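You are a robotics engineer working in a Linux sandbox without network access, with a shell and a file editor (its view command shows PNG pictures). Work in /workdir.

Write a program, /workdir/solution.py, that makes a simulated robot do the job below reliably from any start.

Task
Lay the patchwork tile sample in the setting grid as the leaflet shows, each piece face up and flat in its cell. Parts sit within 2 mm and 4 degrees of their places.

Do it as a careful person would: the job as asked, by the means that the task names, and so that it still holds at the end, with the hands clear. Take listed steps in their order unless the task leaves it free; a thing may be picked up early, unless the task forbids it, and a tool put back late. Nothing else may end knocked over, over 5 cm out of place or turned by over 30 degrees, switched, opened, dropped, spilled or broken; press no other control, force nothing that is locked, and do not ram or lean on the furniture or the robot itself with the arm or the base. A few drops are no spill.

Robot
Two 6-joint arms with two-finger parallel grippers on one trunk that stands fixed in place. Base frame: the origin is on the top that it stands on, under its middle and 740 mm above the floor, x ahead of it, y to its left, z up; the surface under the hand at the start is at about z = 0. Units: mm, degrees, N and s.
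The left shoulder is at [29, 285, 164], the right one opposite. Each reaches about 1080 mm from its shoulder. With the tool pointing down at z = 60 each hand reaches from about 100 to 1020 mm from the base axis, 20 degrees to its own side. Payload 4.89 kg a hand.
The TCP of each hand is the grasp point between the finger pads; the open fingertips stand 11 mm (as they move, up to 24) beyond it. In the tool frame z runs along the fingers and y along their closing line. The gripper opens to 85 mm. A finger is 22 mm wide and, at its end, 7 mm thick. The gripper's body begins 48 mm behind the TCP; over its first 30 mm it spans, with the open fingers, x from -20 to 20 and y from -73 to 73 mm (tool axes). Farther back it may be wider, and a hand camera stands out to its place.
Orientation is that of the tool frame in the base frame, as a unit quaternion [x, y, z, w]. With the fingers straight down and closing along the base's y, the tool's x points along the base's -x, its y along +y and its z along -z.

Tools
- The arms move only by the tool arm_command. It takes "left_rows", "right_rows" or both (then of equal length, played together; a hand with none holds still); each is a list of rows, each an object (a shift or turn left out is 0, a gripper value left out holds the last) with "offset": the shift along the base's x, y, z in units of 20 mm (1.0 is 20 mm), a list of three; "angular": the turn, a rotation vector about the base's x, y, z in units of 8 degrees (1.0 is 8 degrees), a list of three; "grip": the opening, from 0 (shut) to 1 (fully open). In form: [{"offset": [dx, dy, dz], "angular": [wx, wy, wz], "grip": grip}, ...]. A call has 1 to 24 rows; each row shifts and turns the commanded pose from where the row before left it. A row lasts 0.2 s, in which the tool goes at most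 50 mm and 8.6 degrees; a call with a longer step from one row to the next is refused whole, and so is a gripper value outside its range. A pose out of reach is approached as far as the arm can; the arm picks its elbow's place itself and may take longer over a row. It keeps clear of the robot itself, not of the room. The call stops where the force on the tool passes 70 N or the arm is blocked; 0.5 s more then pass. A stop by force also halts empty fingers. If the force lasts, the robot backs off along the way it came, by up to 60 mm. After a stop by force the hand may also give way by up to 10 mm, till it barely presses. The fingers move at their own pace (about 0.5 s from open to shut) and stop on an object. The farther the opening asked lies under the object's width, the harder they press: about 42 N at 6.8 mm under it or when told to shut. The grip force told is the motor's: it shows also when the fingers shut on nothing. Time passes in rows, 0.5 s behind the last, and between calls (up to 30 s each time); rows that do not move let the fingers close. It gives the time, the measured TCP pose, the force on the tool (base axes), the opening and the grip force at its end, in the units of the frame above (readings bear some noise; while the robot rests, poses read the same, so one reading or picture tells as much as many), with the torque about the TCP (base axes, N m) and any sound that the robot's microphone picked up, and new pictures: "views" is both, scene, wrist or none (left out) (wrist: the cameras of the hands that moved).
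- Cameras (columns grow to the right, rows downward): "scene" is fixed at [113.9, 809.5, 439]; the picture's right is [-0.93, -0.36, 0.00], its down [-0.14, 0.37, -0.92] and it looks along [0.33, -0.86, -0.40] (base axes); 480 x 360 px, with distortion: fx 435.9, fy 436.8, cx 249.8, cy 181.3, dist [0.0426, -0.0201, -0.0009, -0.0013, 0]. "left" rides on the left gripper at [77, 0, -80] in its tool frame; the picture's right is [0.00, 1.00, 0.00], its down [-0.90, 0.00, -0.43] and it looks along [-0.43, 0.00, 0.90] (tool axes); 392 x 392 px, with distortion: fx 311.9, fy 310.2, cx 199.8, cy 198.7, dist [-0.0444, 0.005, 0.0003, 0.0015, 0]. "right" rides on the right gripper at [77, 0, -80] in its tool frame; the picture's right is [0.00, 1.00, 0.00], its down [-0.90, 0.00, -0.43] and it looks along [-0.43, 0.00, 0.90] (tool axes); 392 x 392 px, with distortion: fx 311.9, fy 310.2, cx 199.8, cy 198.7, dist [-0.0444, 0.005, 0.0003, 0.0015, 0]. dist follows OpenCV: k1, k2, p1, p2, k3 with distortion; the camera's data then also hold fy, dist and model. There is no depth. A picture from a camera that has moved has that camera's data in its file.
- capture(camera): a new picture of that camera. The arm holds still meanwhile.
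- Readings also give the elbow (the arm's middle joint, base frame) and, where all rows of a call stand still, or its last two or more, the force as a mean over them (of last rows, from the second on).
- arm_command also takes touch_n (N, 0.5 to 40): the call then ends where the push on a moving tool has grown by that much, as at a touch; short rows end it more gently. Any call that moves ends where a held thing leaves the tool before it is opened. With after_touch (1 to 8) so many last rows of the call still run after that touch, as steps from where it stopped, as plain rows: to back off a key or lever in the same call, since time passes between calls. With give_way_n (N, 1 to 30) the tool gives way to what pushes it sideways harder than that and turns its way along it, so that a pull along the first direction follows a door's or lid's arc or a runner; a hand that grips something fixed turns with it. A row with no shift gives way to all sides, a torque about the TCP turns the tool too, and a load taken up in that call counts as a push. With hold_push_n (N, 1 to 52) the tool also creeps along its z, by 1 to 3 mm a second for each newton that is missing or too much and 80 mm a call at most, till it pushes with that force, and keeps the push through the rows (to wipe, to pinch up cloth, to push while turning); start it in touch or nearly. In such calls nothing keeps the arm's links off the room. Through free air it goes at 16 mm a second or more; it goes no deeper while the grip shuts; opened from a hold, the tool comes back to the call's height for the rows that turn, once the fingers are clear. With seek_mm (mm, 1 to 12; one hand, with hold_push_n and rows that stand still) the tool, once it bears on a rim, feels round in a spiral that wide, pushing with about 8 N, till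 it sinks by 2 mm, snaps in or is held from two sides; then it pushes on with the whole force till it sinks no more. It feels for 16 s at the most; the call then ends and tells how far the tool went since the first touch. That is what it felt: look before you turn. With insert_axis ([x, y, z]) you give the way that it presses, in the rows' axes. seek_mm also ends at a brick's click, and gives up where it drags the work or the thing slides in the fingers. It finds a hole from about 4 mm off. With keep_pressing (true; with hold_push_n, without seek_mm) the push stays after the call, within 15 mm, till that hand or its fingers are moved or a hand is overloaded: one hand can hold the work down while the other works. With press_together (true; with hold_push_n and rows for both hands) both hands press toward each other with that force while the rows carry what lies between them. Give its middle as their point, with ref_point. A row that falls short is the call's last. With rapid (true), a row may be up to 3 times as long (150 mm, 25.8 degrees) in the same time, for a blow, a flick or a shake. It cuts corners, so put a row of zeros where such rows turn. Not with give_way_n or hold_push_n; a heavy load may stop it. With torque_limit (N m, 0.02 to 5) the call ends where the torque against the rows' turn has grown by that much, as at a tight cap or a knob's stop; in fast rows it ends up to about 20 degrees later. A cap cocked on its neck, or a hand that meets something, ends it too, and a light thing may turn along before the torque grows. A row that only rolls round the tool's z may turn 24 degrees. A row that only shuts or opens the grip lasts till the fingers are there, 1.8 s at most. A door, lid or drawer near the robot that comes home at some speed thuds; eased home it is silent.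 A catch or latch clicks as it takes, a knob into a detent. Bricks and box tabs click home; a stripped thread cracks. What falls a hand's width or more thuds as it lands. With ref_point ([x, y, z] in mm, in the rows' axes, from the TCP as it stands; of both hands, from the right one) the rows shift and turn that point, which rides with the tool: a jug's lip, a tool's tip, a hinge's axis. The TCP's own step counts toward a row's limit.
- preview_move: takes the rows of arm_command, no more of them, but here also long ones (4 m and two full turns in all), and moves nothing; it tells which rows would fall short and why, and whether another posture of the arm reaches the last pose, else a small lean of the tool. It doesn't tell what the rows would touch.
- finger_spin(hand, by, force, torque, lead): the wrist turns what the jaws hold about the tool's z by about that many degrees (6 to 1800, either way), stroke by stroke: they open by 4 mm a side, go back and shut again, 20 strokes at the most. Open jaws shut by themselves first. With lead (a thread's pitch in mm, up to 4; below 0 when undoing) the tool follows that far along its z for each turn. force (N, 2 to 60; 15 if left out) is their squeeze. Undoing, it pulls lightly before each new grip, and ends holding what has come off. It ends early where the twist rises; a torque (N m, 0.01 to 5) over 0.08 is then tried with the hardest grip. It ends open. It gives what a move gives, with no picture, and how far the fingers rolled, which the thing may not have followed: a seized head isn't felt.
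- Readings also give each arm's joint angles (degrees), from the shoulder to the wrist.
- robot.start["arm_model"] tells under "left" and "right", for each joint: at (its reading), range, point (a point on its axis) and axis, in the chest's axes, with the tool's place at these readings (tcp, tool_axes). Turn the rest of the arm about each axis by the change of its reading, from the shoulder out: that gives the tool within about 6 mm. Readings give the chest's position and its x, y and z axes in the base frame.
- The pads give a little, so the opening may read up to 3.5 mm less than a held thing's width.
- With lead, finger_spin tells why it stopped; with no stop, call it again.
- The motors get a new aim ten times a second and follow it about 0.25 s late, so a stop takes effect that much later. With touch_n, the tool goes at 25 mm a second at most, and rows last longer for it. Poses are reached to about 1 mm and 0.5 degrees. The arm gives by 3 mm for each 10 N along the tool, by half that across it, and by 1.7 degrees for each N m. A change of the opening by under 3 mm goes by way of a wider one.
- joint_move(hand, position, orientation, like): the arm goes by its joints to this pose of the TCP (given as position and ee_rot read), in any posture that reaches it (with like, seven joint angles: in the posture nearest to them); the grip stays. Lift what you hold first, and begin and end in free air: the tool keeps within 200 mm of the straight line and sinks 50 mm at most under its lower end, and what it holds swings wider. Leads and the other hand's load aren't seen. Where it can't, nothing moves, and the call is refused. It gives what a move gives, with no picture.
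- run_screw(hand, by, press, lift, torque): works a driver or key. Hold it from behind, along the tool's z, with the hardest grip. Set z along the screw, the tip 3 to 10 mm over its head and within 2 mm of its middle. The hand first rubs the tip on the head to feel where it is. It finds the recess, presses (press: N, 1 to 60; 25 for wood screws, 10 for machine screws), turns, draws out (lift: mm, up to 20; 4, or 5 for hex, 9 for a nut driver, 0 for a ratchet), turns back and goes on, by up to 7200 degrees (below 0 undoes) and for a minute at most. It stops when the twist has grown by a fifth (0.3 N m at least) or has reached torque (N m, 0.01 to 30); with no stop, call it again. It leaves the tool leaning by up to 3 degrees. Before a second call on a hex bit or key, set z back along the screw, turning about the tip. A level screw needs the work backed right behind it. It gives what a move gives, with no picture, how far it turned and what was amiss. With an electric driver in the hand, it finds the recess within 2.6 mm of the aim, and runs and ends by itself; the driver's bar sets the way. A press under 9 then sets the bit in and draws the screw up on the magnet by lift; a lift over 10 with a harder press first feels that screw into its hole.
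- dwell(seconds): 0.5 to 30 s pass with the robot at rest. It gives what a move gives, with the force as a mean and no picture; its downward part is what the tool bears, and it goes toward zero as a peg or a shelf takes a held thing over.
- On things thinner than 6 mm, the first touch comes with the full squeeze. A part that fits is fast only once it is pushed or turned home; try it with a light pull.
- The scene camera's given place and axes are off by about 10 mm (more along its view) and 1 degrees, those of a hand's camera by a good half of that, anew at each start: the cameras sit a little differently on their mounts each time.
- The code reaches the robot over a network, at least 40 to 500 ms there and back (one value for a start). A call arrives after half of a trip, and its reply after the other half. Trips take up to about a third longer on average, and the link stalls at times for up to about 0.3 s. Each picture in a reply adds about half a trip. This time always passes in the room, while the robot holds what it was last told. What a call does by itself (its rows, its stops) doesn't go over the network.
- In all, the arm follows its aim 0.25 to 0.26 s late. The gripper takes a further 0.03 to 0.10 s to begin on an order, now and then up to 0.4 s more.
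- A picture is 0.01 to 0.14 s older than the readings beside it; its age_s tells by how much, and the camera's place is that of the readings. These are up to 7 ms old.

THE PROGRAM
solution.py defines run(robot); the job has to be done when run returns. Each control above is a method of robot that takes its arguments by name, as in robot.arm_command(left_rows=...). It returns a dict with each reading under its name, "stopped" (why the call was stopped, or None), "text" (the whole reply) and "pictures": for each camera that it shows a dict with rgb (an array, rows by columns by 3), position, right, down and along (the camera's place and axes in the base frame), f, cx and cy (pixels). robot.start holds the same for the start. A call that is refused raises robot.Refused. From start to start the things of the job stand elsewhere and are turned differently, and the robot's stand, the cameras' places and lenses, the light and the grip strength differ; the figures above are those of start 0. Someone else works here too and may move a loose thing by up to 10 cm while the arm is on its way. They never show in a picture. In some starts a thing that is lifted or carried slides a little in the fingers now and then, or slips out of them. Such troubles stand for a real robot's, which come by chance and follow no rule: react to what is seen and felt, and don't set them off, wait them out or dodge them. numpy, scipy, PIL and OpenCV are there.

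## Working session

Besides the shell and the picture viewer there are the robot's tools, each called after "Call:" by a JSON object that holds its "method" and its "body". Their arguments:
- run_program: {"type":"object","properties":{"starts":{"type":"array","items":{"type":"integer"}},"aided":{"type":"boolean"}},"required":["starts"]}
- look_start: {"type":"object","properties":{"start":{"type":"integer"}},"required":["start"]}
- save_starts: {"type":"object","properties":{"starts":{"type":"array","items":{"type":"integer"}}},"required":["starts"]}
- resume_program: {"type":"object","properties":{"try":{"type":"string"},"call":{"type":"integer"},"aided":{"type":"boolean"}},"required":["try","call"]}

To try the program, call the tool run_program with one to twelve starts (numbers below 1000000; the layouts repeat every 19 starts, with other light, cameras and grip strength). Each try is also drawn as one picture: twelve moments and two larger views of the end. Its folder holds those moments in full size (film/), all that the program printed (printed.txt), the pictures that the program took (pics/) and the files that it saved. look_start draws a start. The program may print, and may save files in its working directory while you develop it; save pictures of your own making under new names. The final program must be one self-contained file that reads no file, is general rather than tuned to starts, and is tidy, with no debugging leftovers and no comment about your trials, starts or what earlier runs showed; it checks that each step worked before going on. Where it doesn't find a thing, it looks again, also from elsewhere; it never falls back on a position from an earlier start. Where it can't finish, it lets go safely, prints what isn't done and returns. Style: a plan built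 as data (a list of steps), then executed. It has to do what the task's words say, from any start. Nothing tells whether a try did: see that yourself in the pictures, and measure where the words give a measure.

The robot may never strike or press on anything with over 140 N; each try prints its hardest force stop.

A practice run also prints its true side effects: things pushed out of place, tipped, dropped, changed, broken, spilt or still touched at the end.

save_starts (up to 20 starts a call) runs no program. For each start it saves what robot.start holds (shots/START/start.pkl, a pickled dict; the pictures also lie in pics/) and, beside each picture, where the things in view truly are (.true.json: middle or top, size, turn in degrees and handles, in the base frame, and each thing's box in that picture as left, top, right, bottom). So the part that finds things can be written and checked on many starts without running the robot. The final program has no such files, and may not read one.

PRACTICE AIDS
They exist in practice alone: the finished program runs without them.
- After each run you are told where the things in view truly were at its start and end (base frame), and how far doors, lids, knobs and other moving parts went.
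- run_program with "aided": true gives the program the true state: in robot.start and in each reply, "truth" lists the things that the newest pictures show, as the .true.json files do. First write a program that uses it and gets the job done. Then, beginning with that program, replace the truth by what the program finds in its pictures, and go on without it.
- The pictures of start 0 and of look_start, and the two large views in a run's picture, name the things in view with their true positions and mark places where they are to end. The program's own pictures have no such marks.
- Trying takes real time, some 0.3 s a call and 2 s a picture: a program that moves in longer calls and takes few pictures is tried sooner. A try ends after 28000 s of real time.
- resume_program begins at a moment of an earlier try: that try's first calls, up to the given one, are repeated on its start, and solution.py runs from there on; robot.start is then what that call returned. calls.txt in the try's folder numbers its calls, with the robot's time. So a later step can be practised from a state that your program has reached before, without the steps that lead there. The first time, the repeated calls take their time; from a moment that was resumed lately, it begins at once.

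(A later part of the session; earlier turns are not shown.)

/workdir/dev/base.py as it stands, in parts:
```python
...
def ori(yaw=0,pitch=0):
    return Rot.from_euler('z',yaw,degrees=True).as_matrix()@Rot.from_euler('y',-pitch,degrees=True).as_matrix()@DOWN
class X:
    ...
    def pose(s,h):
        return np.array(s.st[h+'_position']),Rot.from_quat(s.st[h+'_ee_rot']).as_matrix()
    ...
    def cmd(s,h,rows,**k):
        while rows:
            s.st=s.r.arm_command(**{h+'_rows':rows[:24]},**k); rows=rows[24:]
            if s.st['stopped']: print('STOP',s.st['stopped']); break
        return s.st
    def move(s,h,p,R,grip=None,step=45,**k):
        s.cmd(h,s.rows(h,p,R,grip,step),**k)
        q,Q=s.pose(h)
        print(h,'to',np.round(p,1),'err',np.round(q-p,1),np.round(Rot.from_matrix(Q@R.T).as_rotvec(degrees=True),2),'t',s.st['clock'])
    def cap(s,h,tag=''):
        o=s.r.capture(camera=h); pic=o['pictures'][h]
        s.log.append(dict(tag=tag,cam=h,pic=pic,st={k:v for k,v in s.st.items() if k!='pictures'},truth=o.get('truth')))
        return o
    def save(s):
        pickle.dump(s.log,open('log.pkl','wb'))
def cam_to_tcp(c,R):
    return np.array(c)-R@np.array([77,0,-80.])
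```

View /workdir/tmp/a.png

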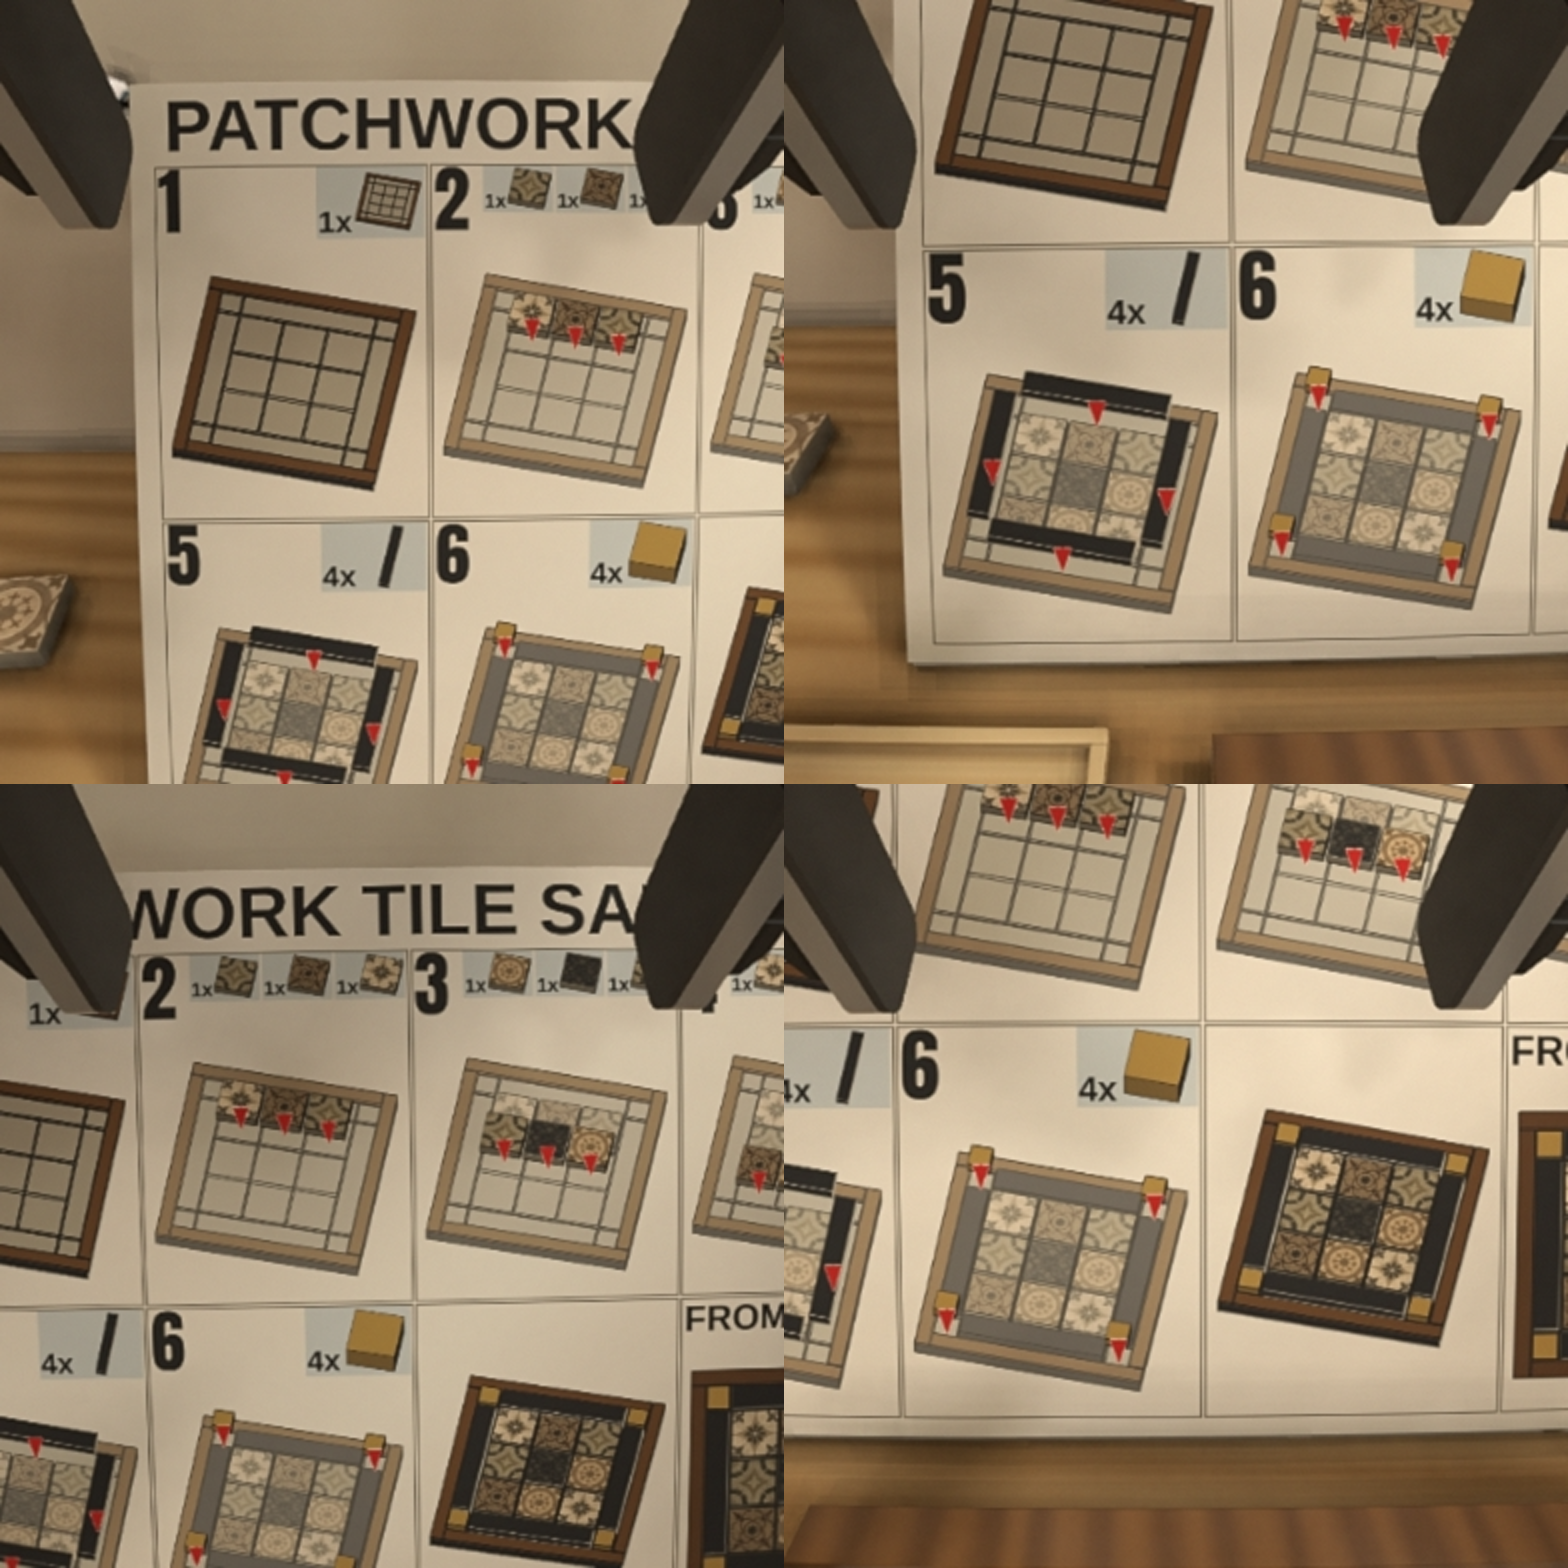

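View /workdir/tmp/b.png

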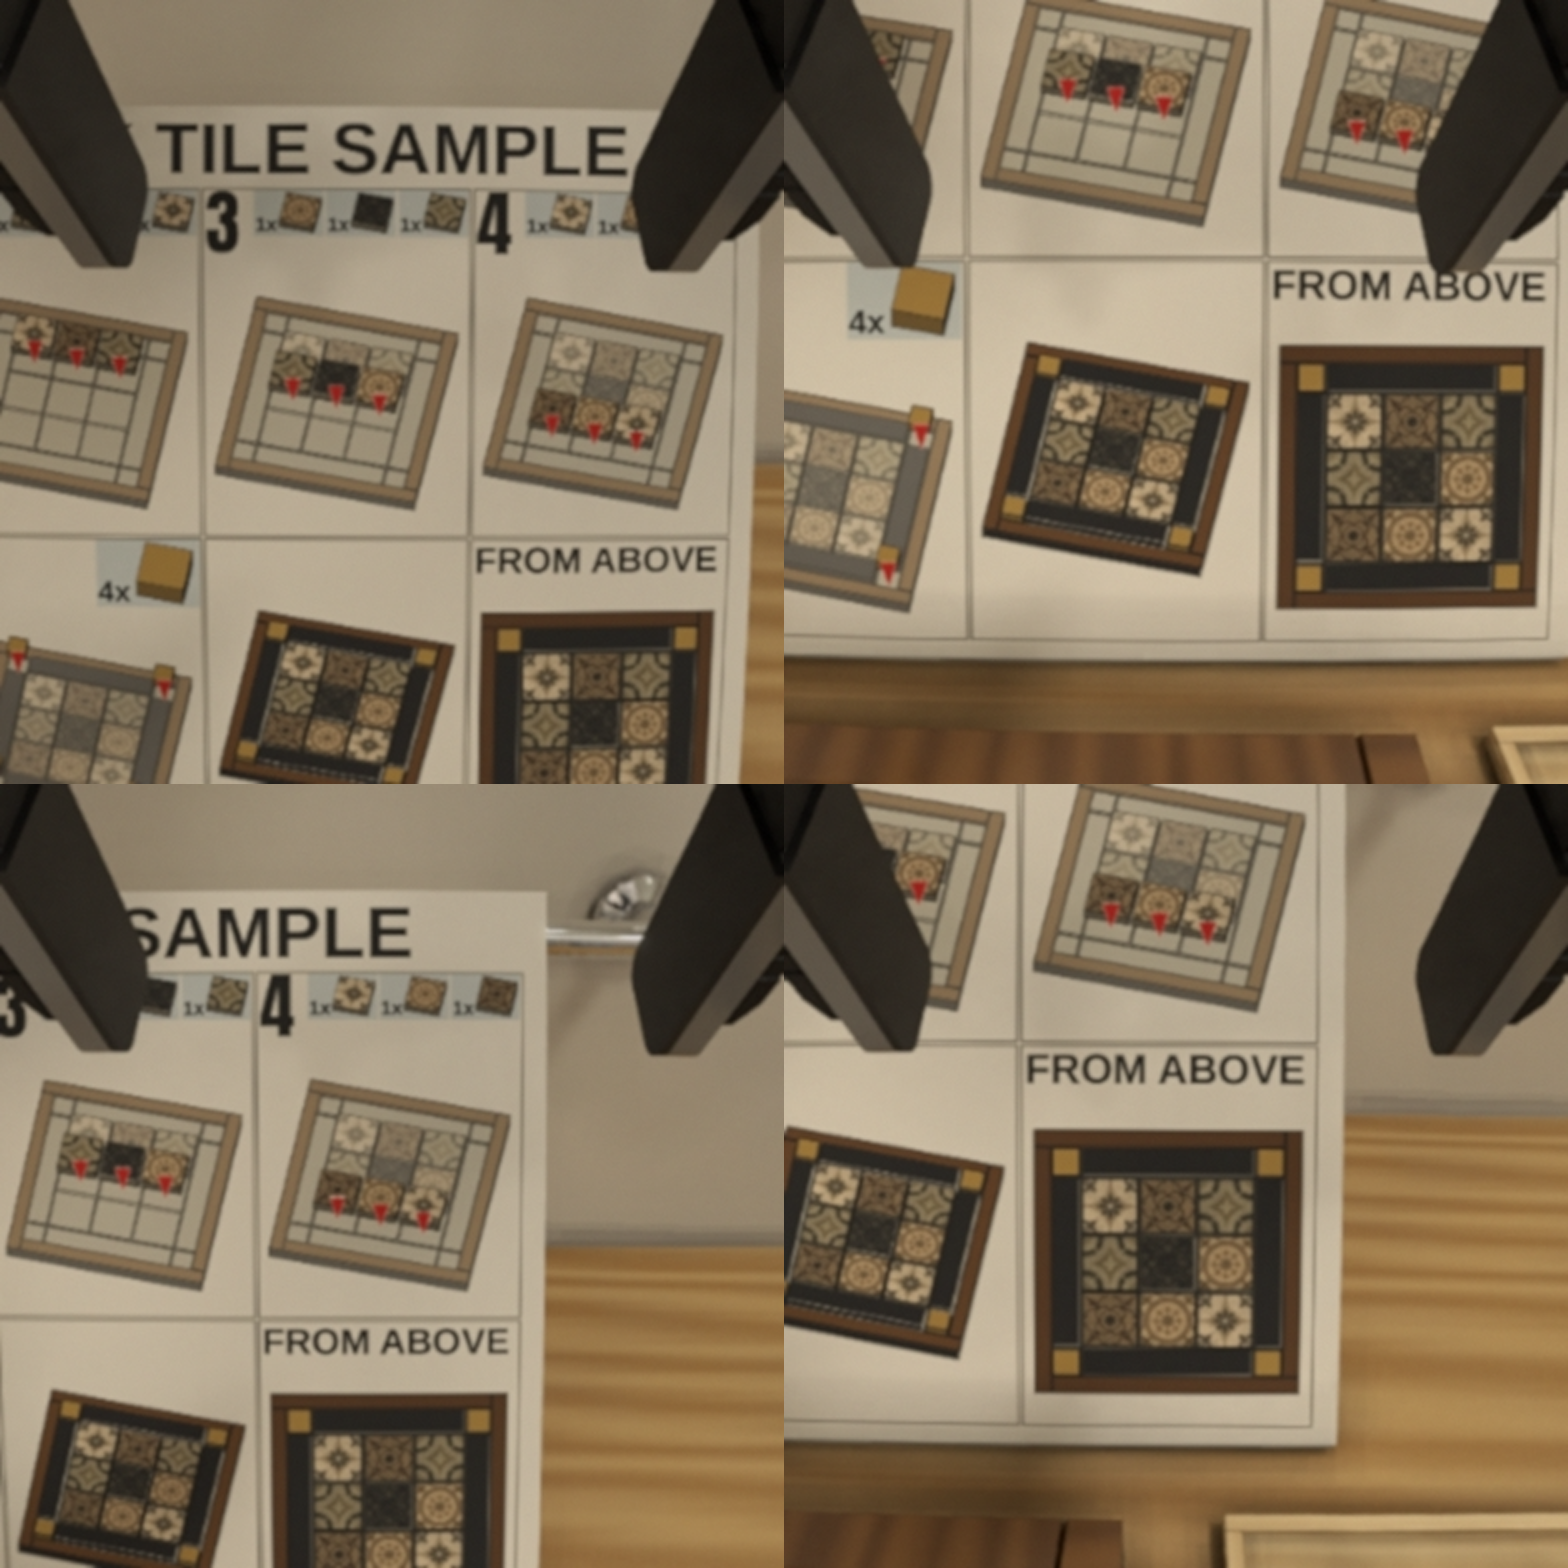

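View /workdir/tmp/c.png

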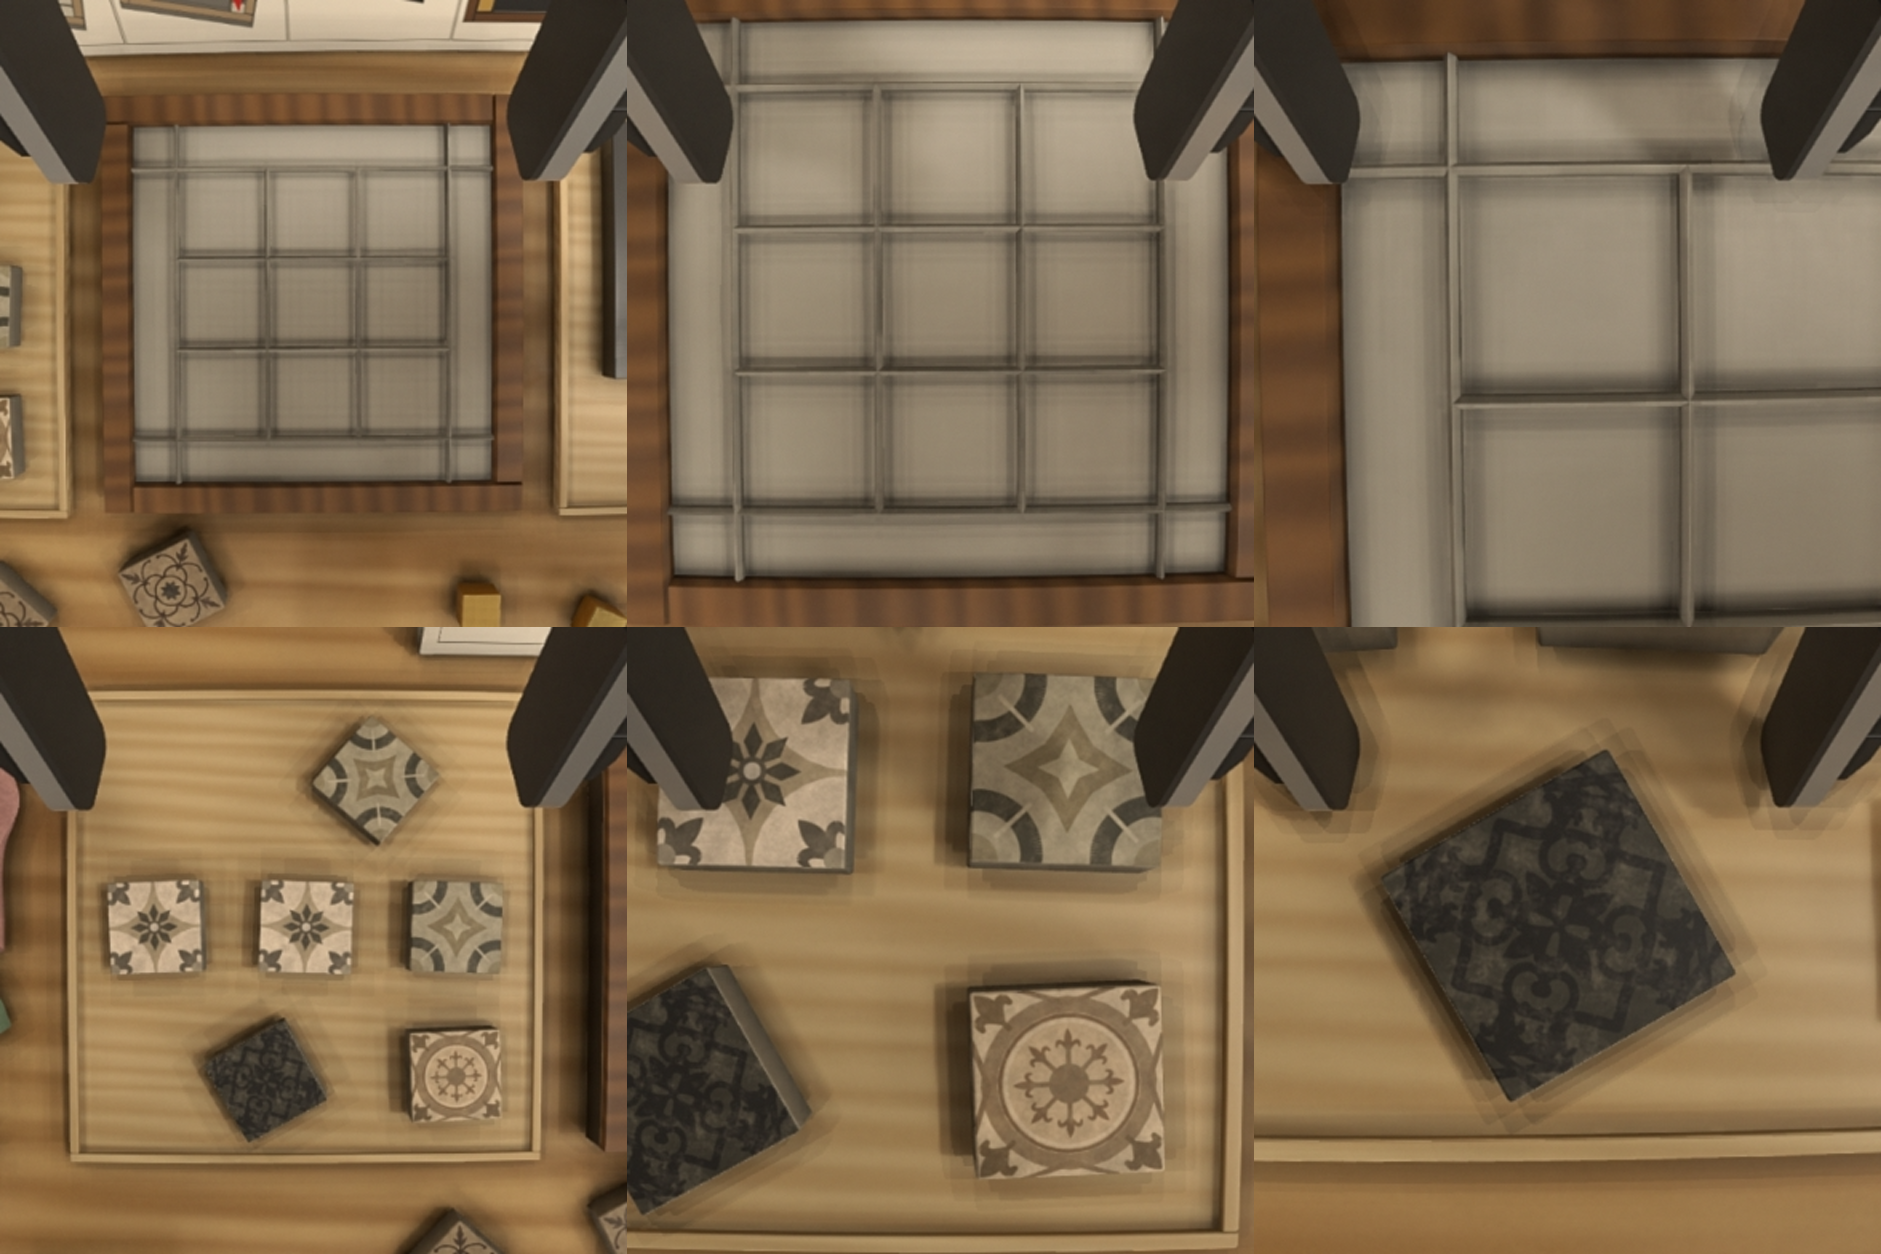

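View /workdir/runs/003_start0/film.png

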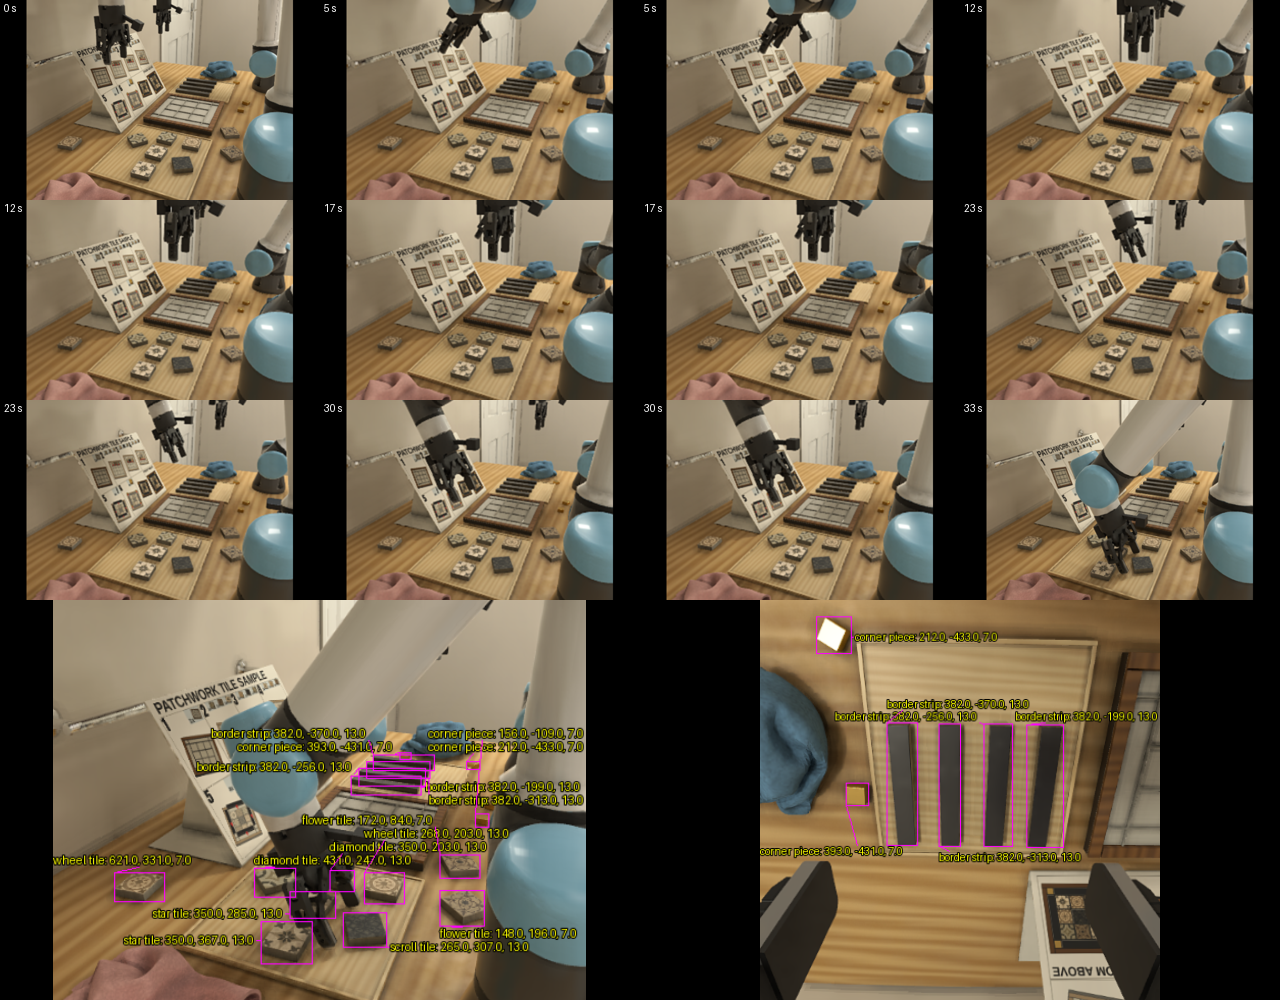

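```bash
cd /workdir; cat dev/base.py > solution.py; cat >> solution.py <<'EOF'
def run(robot):
    x=X(robot); h='left'
    R=ori()
    def show(t):
        p,Q=x.pose(h); print(t,p,np.round(Rot.from_matrix(Q@R.T).as_rotvec(degrees=True),2),x.st[h+'_wrist_force'],x.st[h+'_grip_width'],x.st['clock'])
    x.move(h,[400,174,300],R)
    x.move(h,[350,0,100],R)
    show('a')
    for i in range(2):
        x.st=robot.dwell(seconds=0.5); show('dwell')
    for i in range(2):
        x.cmd(h,[{}]); show('zero')
    for d in ([1,0,0],[1,0,0],[-1,0,0],[0,.5,0],[0,.5,0],[0,-.5,0],[0,0,.3],[0,0,-.3],[10,0,0],[-10,0,0],[0,0,-30],[0,0,30]):
        x.cmd(h,[{'offset':[v/20 for v in d]}]); show(d)
    for i in range(3):
        x.cmd(h,[{'angular':[0,0,.1]}]); show('rot .8')
    for i in range(3):
        x.move(h,[350,0,100],R)
    def probe(p,grip,tag,z0):
        x.move(h,[p[0],p[1],z0+10],R,grip)
        x.move(h,[p[0],p[1],z0],R,grip)
        x.cmd(h,[{'offset':[0,0,-.075]}]*24,touch_n=2); show(tag)
        x.st=robot.dwell(seconds=0.5); show('  dwell')
        x.cmd(h,[{'offset':[0,0,1.5]}]*2)
    x.move(h,[350,0,100],R,0)
    probe([350,0],0,'floor',65)
    probe([350,27],0,'rib',65)
    probe([377,27],0,'ribx',65)
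    probe([350,118],0,'frame',65)
    x.move(h,[430,360,90],R,0)
    probe([430,360],0,'tray',50)
    x.move(h,[540,380,90],R,0)
    for g in (0,24/85,40/85,50/85,60/85,70/85,1):
        probe([540,380],g,'table %.0f'%(g*85),35)
    print(x.st['text'])
EOF
```

```text
(no output)
```

Call:
{"method": "run_program", "body": {"starts": [0]}}

```text
start 0: the program ran to its end; ended at 115 s after 87 calls; force stops 0; side effects: none; picture: runs/004_start0/film.png
truly, at the start (base frame, mm): star tile middle [350.0, 285.0, 13.0], turned -92.0 degrees; flower tile middle [148.0, 196.0, 7.0], turned -132.0 degrees; diamond tile middle [431.0, 247.0, 13.0], turned 49.0 degrees; diamond tile middle [350.0, 203.0, 13.0], turned -92.0 degrees; scroll tile middle [265.0, 307.0, 13.0], turned -151.0 degrees; wheel tile middle [268.0, 203.0, 13.0], turned -88.0 degrees; flower tile middle [172.0, 84.0, 7.0], turned -153.0 degrees; wheel tile middle [621.0, 331.0, 7.0], turned -84.0 degrees; star tile middle [350.0, 367.0, 13.0], turned -88.0 degrees; border strip middle [382.0, -199.0, 13.0], turned -90.0 degrees; corner piece middle [212.0, -433.0, 7.0], turned -32.0 degrees; border strip middle [382.0, -256.0, 13.0], turned -90.0 degrees; corner piece middle [393.0, -431.0, 7.0], turned 175.0 degrees; border strip middle [382.0, -313.0, 13.0], turned -90.0 degrees; corner piece middle [156.0, -109.0, 7.0], turned -1.0 degrees; border strip middle [382.0, -370.0, 13.0], turned -90.0 degrees
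truly, at the end (base frame, mm): star tile middle [350.0, 285.0, 13.0], turned -92.0 degrees; flower tile middle [148.0, 196.0, 7.0], turned -132.0 degrees; diamond tile middle [431.0, 247.0, 13.0], turned 49.0 degrees; diamond tile middle [350.0, 203.0, 13.0], turned -92.0 degrees; scroll tile middle [265.0, 307.0, 13.0], turned -151.0 degrees; wheel tile middle [268.0, 203.0, 13.0], turned -88.0 degrees; flower tile middle [172.0, 84.0, 7.0], turned -153.0 degrees; wheel tile middle [621.0, 331.0, 7.0], turned -84.0 degrees; star tile middle [350.0, 367.0, 13.0], turned -88.0 degrees; border strip middle [382.0, -199.0, 13.0], turned -90.0 degrees; corner piece middle [212.0, -433.0, 7.0], turned -32.0 degrees; border strip middle [382.0, -256.0, 13.0], turned -90.0 degrees; corner piece middle [393.0, -431.0, 7.0], turned 175.0 degrees; border strip middle [382.0, -313.0, 13.0], turned -90.0 degrees; border strip middle [382.0, -370.0, 13.0], turned -90.0 degrees; fingertip towel middle [454.0, 529.0, 19.0]
0  35] err [ 0.   0.4 -0.2] [ 0.    0.23 -0.46] t 86.7
STOP stopped in row 12 (left hand): the force on the tool changed by as much as was asked; the commanded pose now lies on the row's line, as far along as the tool got
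table 50 [539.8 380.5  21.1] [ 0.    0.23 -0.46] [1.2, 0.5, 0.0] 49.8 89.7
  dwell [539.8 380.5  21.1] [ 0.    0.23 -0.46] [0.2, 0.5, 0.0] 49.8 90.8
left to [540 380  45] err [0.2 0.4 1. ] [0.   0.23 0.11] t 92.7
left to [540 380  35] err [0.2 0.2 0.1] [-0.23 -0.23  0.11] t 93.6
STOP stopped in row 12 (left hand): the force on the tool changed by as much as was asked; the commanded pose now lies on the row's line, as far along as the tool got
table 60 [541.2 379.6  19.2] [-0.11 -0.23  0.11] [0.6, 0.0, 0.4] 60.1 96.7
  dwell [541.2 379.6  19.2] [-0.11 -0.23  0.11] [0.1, -0.4, -0.5] 60.1 97.8
left to [540 380  45] err [ 0.8 -0.6 -1.9] [0.34 0.   0.11] t 100.3
left to [540 380  35] err [-0.4  0.4  0.2] [-0.23 -0.23  0.11] t 101.1
STOP stopped in row 15 (left hand): the force on the tool changed by as much as was asked; the commanded pose now lies on the row's line, as far along as the tool got
table 70 [538.6 380.   16.5] [-0.11 -0.23  0.11] [0.1, 0.5, -0.4] 70.1 104.7
  dwell [538.6 380.1  16.5] [-0.23 -0.23  0.11] [-0.5, -0.2, -0.1] 70.1 105.8
left to [540 380  45] err [-0.6  0.3 -0.5] [ 0.11  0.46 -0.34] t 107.7
left to [540 380  35] err [ 1.1 -0.2  0. ] [-0.23 -0.23  0.11] t 108.5
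STOP stopped in row 18 (left hand): the force on the tool changed by as much as was asked; the commanded pose now lies on the row's line, as far along as the tool got
table 85 [541.2 379.8  10.8] [-0.11 -0.23  0.11] [-1.0, -0.5, 1.0] 84.9 112.9
  dwell [541.2 379.9  10.9] [-0.11 -0.23  0.11] [0.7, -0.4, 1.3] 84.9 114.0
clock: 115.1
left_position: [541.3, 379.1, 70.7]
left_ee_rot: [-0.001, 1.0, -0.001, 0.002]
left_wrist_force: [-0.1, 0.8, -0.1]
left_moment: [0.02, 0.04, 0.04]
left_grip_width: 84.9
left_grip_force: 0.1
left_joint angles: [-11.3, 10.6, 0.0, 122.8, 133.6, 89.8, -11.2]
left_elbow: [139.0, 427.8, 583.1]
right_position: [607.8, -404.1, 251.3]
right_ee_rot: [0.0, 1.0, 0.0, 0.0]
right_wrist_force: [-1.2, -1.0, -0.7]
right_moment: [-0.01, -0.01, 0.02]
right_grip_width: 85.1
right_grip_force: 0.0
right_joint angles: [-12.5, 6.9, 0.0, 96.8, 103.7, 90.0, -12.5]
right_elbow: [111.6, -423.8, 586.5]
left joints allow a turn about the tool's z of: [160.0, -180.0]
chest position: [-0.1, 0.1, 164.0]
chest axes: [[1.0, 0.0, 0.0], [0.0, 1.0, 0.0], [0.0, 0.0, 1.0]]
```

```bash
cd /workdir; grep -v '^left to\|^STOP' runs/004_start0/printed.txt | head -52; head -34 runs/004_start0/printed.txt | grep 'left to'
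```

```text
a [349.3  -1.7 100.5] [0.23 0.   0.  ] [0.4, -0.7, 0.0] 85.5 3.6
dwell [349.3  -1.6 100.5] [0. 0. 0.] [0.4, 0.3, -0.2] 85.5 4.8
dwell [349.3  -1.6 100.5] [0. 0. 0.] [-0.2, 0.6, -0.4] 85.5 5.9
zero [349.3  -1.6 100.5] [0. 0. 0.] [-0.3, 0.4, 0.0] 85.5 6.7
zero [349.3  -1.6 100.5] [0. 0. 0.] [0.3, -0.3, -0.2] 85.5 7.6
[1, 0, 0] [350.6  -1.1 100.4] [0. 0. 0.] [-0.9, -0.2, 0.6] 85.5 8.4
[1, 0, 0] [352.   -1.5 100.8] [0. 0. 0.] [0.1, 0.2, 0.2] 85.5 9.2
[-1, 0, 0] [351.6  -0.7 100.5] [0. 0. 0.] [0.8, 0.1, -0.8] 85.5 10.1
[0, 0.5, 0] [351.6  -0.9 100.4] [0. 0. 0.] [-0.1, 0.4, 0.5] 85.5 10.9
[0, 0.5, 0] [351.6  -0.9 100.4] [0. 0. 0.] [0.4, 1.3, 0.2] 85.5 11.8
[0, -0.5, 0] [350.9  -1.3 100.4] [0. 0. 0.] [0.0, -0.5, -0.8] 85.5 12.6
[0, 0, 0.3] [351.   -1.3 100.3] [0. 0. 0.] [0.2, 0.4, -0.6] 85.5 13.5
[0, 0, -0.3] [351.   -1.3 100.3] [0. 0. 0.] [-0.9, 0.1, -0.7] 85.5 14.3
[10, 0, 0] [361.4  -1.5 100.4] [0.   0.11 0.  ] [-0.1, 0.0, -0.7] 85.5 15.2
[-10, 0, 0] [351.2  -1.2 100.1] [0. 0. 0.] [-0.4, 0.8, 0.6] 85.5 16.1
[0, 0, -30] [351.9  -2.5  71.5] [0. 0. 0.] [-0.3, -1.3, 1.0] 85.5 16.9
[0, 0, 30] [353.3  -1.7 102.1] [-0.11 -0.11  0.  ] [0.2, 0.0, -0.9] 85.5 17.8
rot .8 [353.3  -1.7 101.8] [0.  0.  0.8] [0.5, -0.7, -0.1] 85.5 18.6
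rot .8 [352.3  -1.3 101. ] [0.   0.   1.72] [-0.3, -0.7, 0.3] 85.5 19.4
rot .8 [352.3  -1.3 100.9] [0.   0.   2.18] [0.2, 0.4, -0.9] 85.5 20.3
floor [3.505e+02 2.000e-01 4.190e+01] [0.   0.   0.11] [-0.5, 0.0, 0.4] 0.1 29.3
  dwell [3.506e+02 1.000e-01 4.190e+01] [0.   0.   0.11] [-1.1, 0.8, -0.1] 0.1 30.4
rib [352.4  28.4  44.3] [0.   0.11 0.  ] [-0.1, 0.2, 0.2] 0.1 36.8
  dwell [352.4  28.4  44.3] [0.   0.11 0.  ] [0.7, 0.0, -0.1] 0.1 38.0
ribx [376.1  29.1  46.2] [ 0.23 -0.34  0.  ] [0.3, 0.3, 0.6] 0.1 44.2
  dwell [376.1  29.1  46.2] [ 0.23 -0.34  0.  ] [-0.1, -0.7, -0.4] 0.1 45.4
frame [351.6 117.5  47.1] [0.11 0.11 0.  ] [-0.7, 0.0, 0.6] 0.1 51.7
  dwell [351.5 117.5  47.1] [0.   0.11 0.  ] [0.2, 0.1, 0.0] 0.1 52.8
tray [432.1 358.6  29.7] [ 0.23 -0.23  0.  ] [-0.2, -0.4, 0.3] 0.1 60.9
  dwell [432.1 358.6  29.7] [ 0.23 -0.23  0.11] [-0.2, -0.7, -0.1] 0.1 62.0
table 0 [540.2 381.   23.8] [0.   0.11 0.  ] [-0.2, -0.5, 0.6] 0.1 68.5
  dwell [540.2 381.   23.8] [0.   0.11 0.  ] [0.3, 0.0, -0.3] 0.1 69.7
table 24 [539.9 379.1  23.9] [ 0.23 -0.11  0.11] [-0.2, 0.3, 1.5] 23.8 75.4
  dwell [540.8 379.5  24. ] [ 0.23 -0.11  0.11] [-0.1, 0.3, 0.4] 23.8 76.5
table 40 [538.4 377.7  22.5] [0.   0.23 0.11] [0.8, -0.2, 0.6] 40.0 82.3
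  dwell [538.5 377.7  22.5] [0.   0.23 0.11] [0.3, -0.5, 0.1] 40.0 83.4
table 50 [539.8 380.5  21.1] [ 0.    0.23 -0.46] [1.2, 0.5, 0.0] 49.8 89.7
  dwell [539.8 380.5  21.1] [ 0.    0.23 -0.46] [0.2, 0.5, 0.0] 49.8 90.8
table 60 [541.2 379.6  19.2] [-0.11 -0.23  0.11] [0.6, 0.0, 0.4] 60.1 96.7
  dwell [541.2 379.6  19.2] [-0.11 -0.23  0.11] [0.1, -0.4, -0.5] 60.1 97.8
table 70 [538.6 380.   16.5] [-0.11 -0.23  0.11] [0.1, 0.5, -0.4] 70.1 104.7
  dwell [538.6 380.1  16.5] [-0.23 -0.23  0.11] [-0.5, -0.2, -0.1] 70.1 105.8
table 85 [541.2 379.8  10.8] [-0.11 -0.23  0.11] [-1.0, -0.5, 1.0] 84.9 112.9
  dwell [541.2 379.9  10.9] [-0.11 -0.23  0.11] [0.7, -0.4, 1.3] 84.9 114.0
clock: 115.1
left_position: [541.3, 379.1, 70.7]
left_ee_rot: [-0.001, 1.0, -0.001, 0.002]
left_wrist_force: [-0.1, 0.8, -0.1]
left_moment: [0.02, 0.04, 0.04]
left_grip_width: 84.9
left_grip_force: 0.1
left_joint angles: [-11.3, 10.6, 0.0, 122.8, 133.6, 89.8, -11.2]
left to [400 174 300] err [-0.4  1.9  0. ] [ 0.   -0.11  0.  ] t 1.6
left to [350   0 100] err [-0.7 -1.7  0.5] [0.23 0.   0.  ] t 3.6
left to [350   0 100] err [-1.   0.1 -0.9] [0.   0.   0.23] t 21.1
left to [350   0 100] err [0.3 0.4 0.1] [0.   0.   0.23] t 22.0
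left to [350   0 100] err [0.2 0.4 0. ] [ 0.    0.   -0.34] t 22.8
left to [350   0 100] err [-0.4 -1.   1.3] [0.   0.   0.11] t 23.7
left to [350   0  75] err [-0.6 -0.4  0.3] [0.   0.   0.11] t 24.6
left to [350   0  65] err [-0.6 -0.4 -0.6] [0.   0.   0.11] t 25.4
left to [350  27  75] err [-2.4  0.3  0.2] [-0.11  0.11 -0.46] t 32.3
left to [350  27  65] err [ 0.7  0.7 -1.2] [0.   0.11 0.11] t 33.2
```

```bash
cd /workdir; cat dev/base.py > solution.py; cat >> solution.py <<'EOF'
def run(robot):
    x=X(robot); h='left'
    R=ori()
    x.move('right',[450,-404,300],R)
    x.move(h,[400,174,300],R)
    x.move(h,[350,0,100],R)
    c=x.pose(h)[0].copy()
    rng=np.random.default_rng(0)
    def go(d,n,**k):
        nonlocal c
        p0=x.pose(h)[0]
        x.cmd(h,[{'offset':[v/20/n for v in d]}]*n,**k); c+=d
        p,Q=x.pose(h)
        print(np.round(d,1),n,'cum',np.round(p-c,1),'step',np.round(p-p0-d,1),np.round(Rot.from_matrix(Q@R.T).as_rotvec(degrees=True),2),x.st['clock'])
    for i in range(6):
        go([0,0,-10],5); go([0,0,10],1)
    print()
    for i in range(6): go([0,0,-2],2)
    print()
    for i in range(10): go([.3,0,0],1)
    print()
    for i in range(10): go([0,.3,0],1)
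    print()
    for i in range(10): go(rng.normal(size=3),1)
    print()
    for i in range(4):
        go([0,0,-10],5,touch_n=3); go([0,0,10],1)
    for yaw in (0,90,180,-90):
      for cc,pit in (([350,0,300],-25.5),([350,0,200],-25.5)):
        R=ori(yaw,pit)
        if yaw==-90 and cc[2]==300: x.move(h,[350,0,250],ori(90)); x.move(h,[350,0,250],ori(0))
        x.move(h,cam_to_tcp(cc,R),R); x.cap(h,'grid')
      R=ori(yaw); x.move(h,[350,0,150],R); x.cap(h,'grid'); x.move(h,[350,0,70],R); x.cap(h,'grid'); x.move(h,[350,0,200],R)
      x.cap('scene','arm')
    x.save()
EOF
```

```text
(no output)
```

Call:
{"method": "run_program", "body": {"starts": [0]}}

```text
start 0: the program ran to its end; ended at 99 s after 101 calls; force stops 0; side effects: none; picture: runs/005_start0/film.png
truly, at the start (base frame, mm): star tile middle [350.0, 285.0, 13.0], turned -92.0 degrees; flower tile middle [148.0, 196.0, 7.0], turned -132.0 degrees; diamond tile middle [431.0, 247.0, 13.0], turned 49.0 degrees; diamond tile middle [350.0, 203.0, 13.0], turned -92.0 degrees; scroll tile middle [265.0, 307.0, 13.0], turned -151.0 degrees; wheel tile middle [268.0, 203.0, 13.0], turned -88.0 degrees; flower tile middle [172.0, 84.0, 7.0], turned -153.0 degrees; wheel tile middle [621.0, 331.0, 7.0], turned -84.0 degrees; star tile middle [350.0, 367.0, 13.0], turned -88.0 degrees; border strip middle [382.0, -199.0, 13.0], turned -90.0 degrees; corner piece middle [212.0, -433.0, 7.0], turned -32.0 degrees; border strip middle [382.0, -256.0, 13.0], turned -90.0 degrees; corner piece middle [393.0, -431.0, 7.0], turned 175.0 degrees; border strip middle [382.0, -313.0, 13.0], turned -90.0 degrees; corner piece middle [156.0, -109.0, 7.0], turned -1.0 degrees; border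 strip middle [382.0, -370.0, 13.0], turned -90.0 degrees
truly, at the end (base frame, mm): star tile middle [350.0, 285.0, 13.0], turned -92.0 degrees; flower tile middle [148.0, 196.0, 7.0], turned -132.0 degrees; diamond tile middle [431.0, 247.0, 13.0], turned 49.0 degrees; diamond tile middle [350.0, 203.0, 13.0], turned -92.0 degrees; scroll tile middle [265.0, 307.0, 13.0], turned -151.0 degrees; wheel tile middle [268.0, 203.0, 13.0], turned -88.0 degrees; flower tile middle [172.0, 84.0, 7.0], turned -153.0 degrees; wheel tile middle [621.0, 331.0, 7.0], turned -84.0 degrees; star tile middle [350.0, 367.0, 13.0], turned -88.0 degrees; border strip middle [382.0, -199.0, 13.0], turned -90.0 degrees; corner piece middle [212.0, -433.0, 7.0], turned -32.0 degrees; border strip middle [382.0, -256.0, 13.0], turned -90.0 degrees; corner piece middle [393.0, -431.0, 7.0], turned 175.0 degrees; border strip middle [382.0, -313.0, 13.0], turned -90.0 degrees; corner piece middle [156.0, -109.0, 7.0], turned -1.0 degrees; border strip middle [382.0, -370.0, 13.0], turned -90.0 degrees
.] 48.0
[ 0.4  1.  -0.1] 1 cum [ 0.1  2.4 -0.1] step [-0.1  0.8  0.2] [0. 0. 0.] 49.0
[ 1.4 -0.7  0.4] 1 cum [-1.1  2.1 -0.5] step [-1.2 -0.2 -0.4] [0. 0. 0.] 49.9
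[ 0.9  0.1 -0.7] 1 cum [-0.4  2.5  0.2] step [0.7 0.4 0.7] [0. 0. 0.] 50.8
[-0.9 -0.5  0.2] 1 cum [-0.3  1.6 -0.2] step [ 0.1 -0.9 -0.4] [0. 0. 0.] 51.6

[  0   0 -10] 5 cum [-0.4  1.6  0.4] step [-0.1  0.   0.6] [0. 0. 0.] 53.3
[ 0  0 10] 1 cum [-0.8  2.   0.6] step [-0.4  0.4  0.2] [0. 0. 0.] 54.1
[  0   0 -10] 5 cum [ 0.   2.2 -0.5] step [ 0.8  0.2 -1.1] [0. 0. 0.] 55.8
[ 0  0 10] 1 cum [ 0.   2.2 -0.6] step [ 0.   0.  -0.1] [0. 0. 0.] 56.6
[  0   0 -10] 5 cum [ 0.   1.9 -0.3] step [ 0.  -0.3  0.3] [0. 0. 0.] 58.3
[ 0  0 10] 1 cum [-1.2  2.3 -0.6] step [-1.2  0.4 -0.3] [0. 0. 0.] 59.1
[  0   0 -10] 5 cum [-0.8  2.2  0.1] step [ 0.4 -0.1  0.7] [0. 0. 0.] 60.8
[ 0  0 10] 1 cum [-0.7  2.8  0. ] step [ 0.1  0.6 -0.1] [0. 0. 0.] 61.6
left to [385.1   0.  194.6] err [1.2 0.1 0.5] [-0.25  0.15 -0.06] t 63.1
left to [385.1   0.   94.6] err [-1.9 -1.7 -0.4] [ 0.34  0.27 -0.08] t 64.5
left to [350   0 150] err [1.1 1.3 1.4] [-0.34 -0.46  0.11] t 66.2
left to [350   0  70] err [0.6 0.5 0.2] [0.11 0.46 0.  ] t 67.4
left to [350   0 200] err [-0.9  2.9 -1.1] [ 0.   -0.11  0.  ] t 68.8
left to [350.   35.1 194.6] err [ 0.4 -3.7 -0.2] [-0.08 -0.1  -0.06] t 72.1
left to [350.   35.1  94.6] err [ 0.1 -0.4 -0.8] [ 0.1   0.2  -0.21] t 73.6
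left to [350   0 150] err [ 0.7 -0.1  0.4] [-0.   -0.32  0.08] t 75.3
left to [350   0  70] err [-0.4  0.7 -0.7] [ 0.16 -0.    0.16] t 76.5
left to [350   0 200] err [-1.  -0.1  0.5] [-0.   -0.16  0.16] t 78.0
left to [314.9   0.  194.6] err [20.4  1.2  2.4] [  9.91  10.35 -45.92] t 80.2
left to [314.9   0.   94.6] err [ 20.5   1.  101.4] [  9.93  10.35 -46.02] t 81.2
left to [350   0 150] err [-13.7   1.6  45.9] [ -0.47 -13.7  -47.13] t 82.3
left to [350   0  70] err [-13.2   2.9 125. ] [ -0.83 -14.06 -46.65] t 83.3
left to [350   0 200] err [-12.3   3.3  -5.6] [ -0.71 -13.22 -46.63] t 84.4
left to [350   0 250] err [-1.2 -1.   0.3] [-0.32  0.    0.  ] t 86.4
left to [350   0 250] err [ 0.8 -0.   0.4] [0.11 0.11 0.  ] t 89.4
left to [350.  -35.1 194.6] err [0.7 1.1 1.4] [0.16 0.1  0.27] t 92.5
left to [350.  -35.1  94.6] err [-1.9  0.7 -0.1] [-0.    0.02 -0.08] t 93.9
left to [350   0 150] err [-0.5 -0.8  0.4] [-0.24 -0.08 -0.08] t 95.6
left to [350   0  70] err [ 0.5 -2.6  1.4] [-0.16 -0.   -0.08] t 96.8
left to [350   0 200] err [-0.7  1.1 -1.6] [ 0.08 -0.24  0.4 ] t 98.5
```

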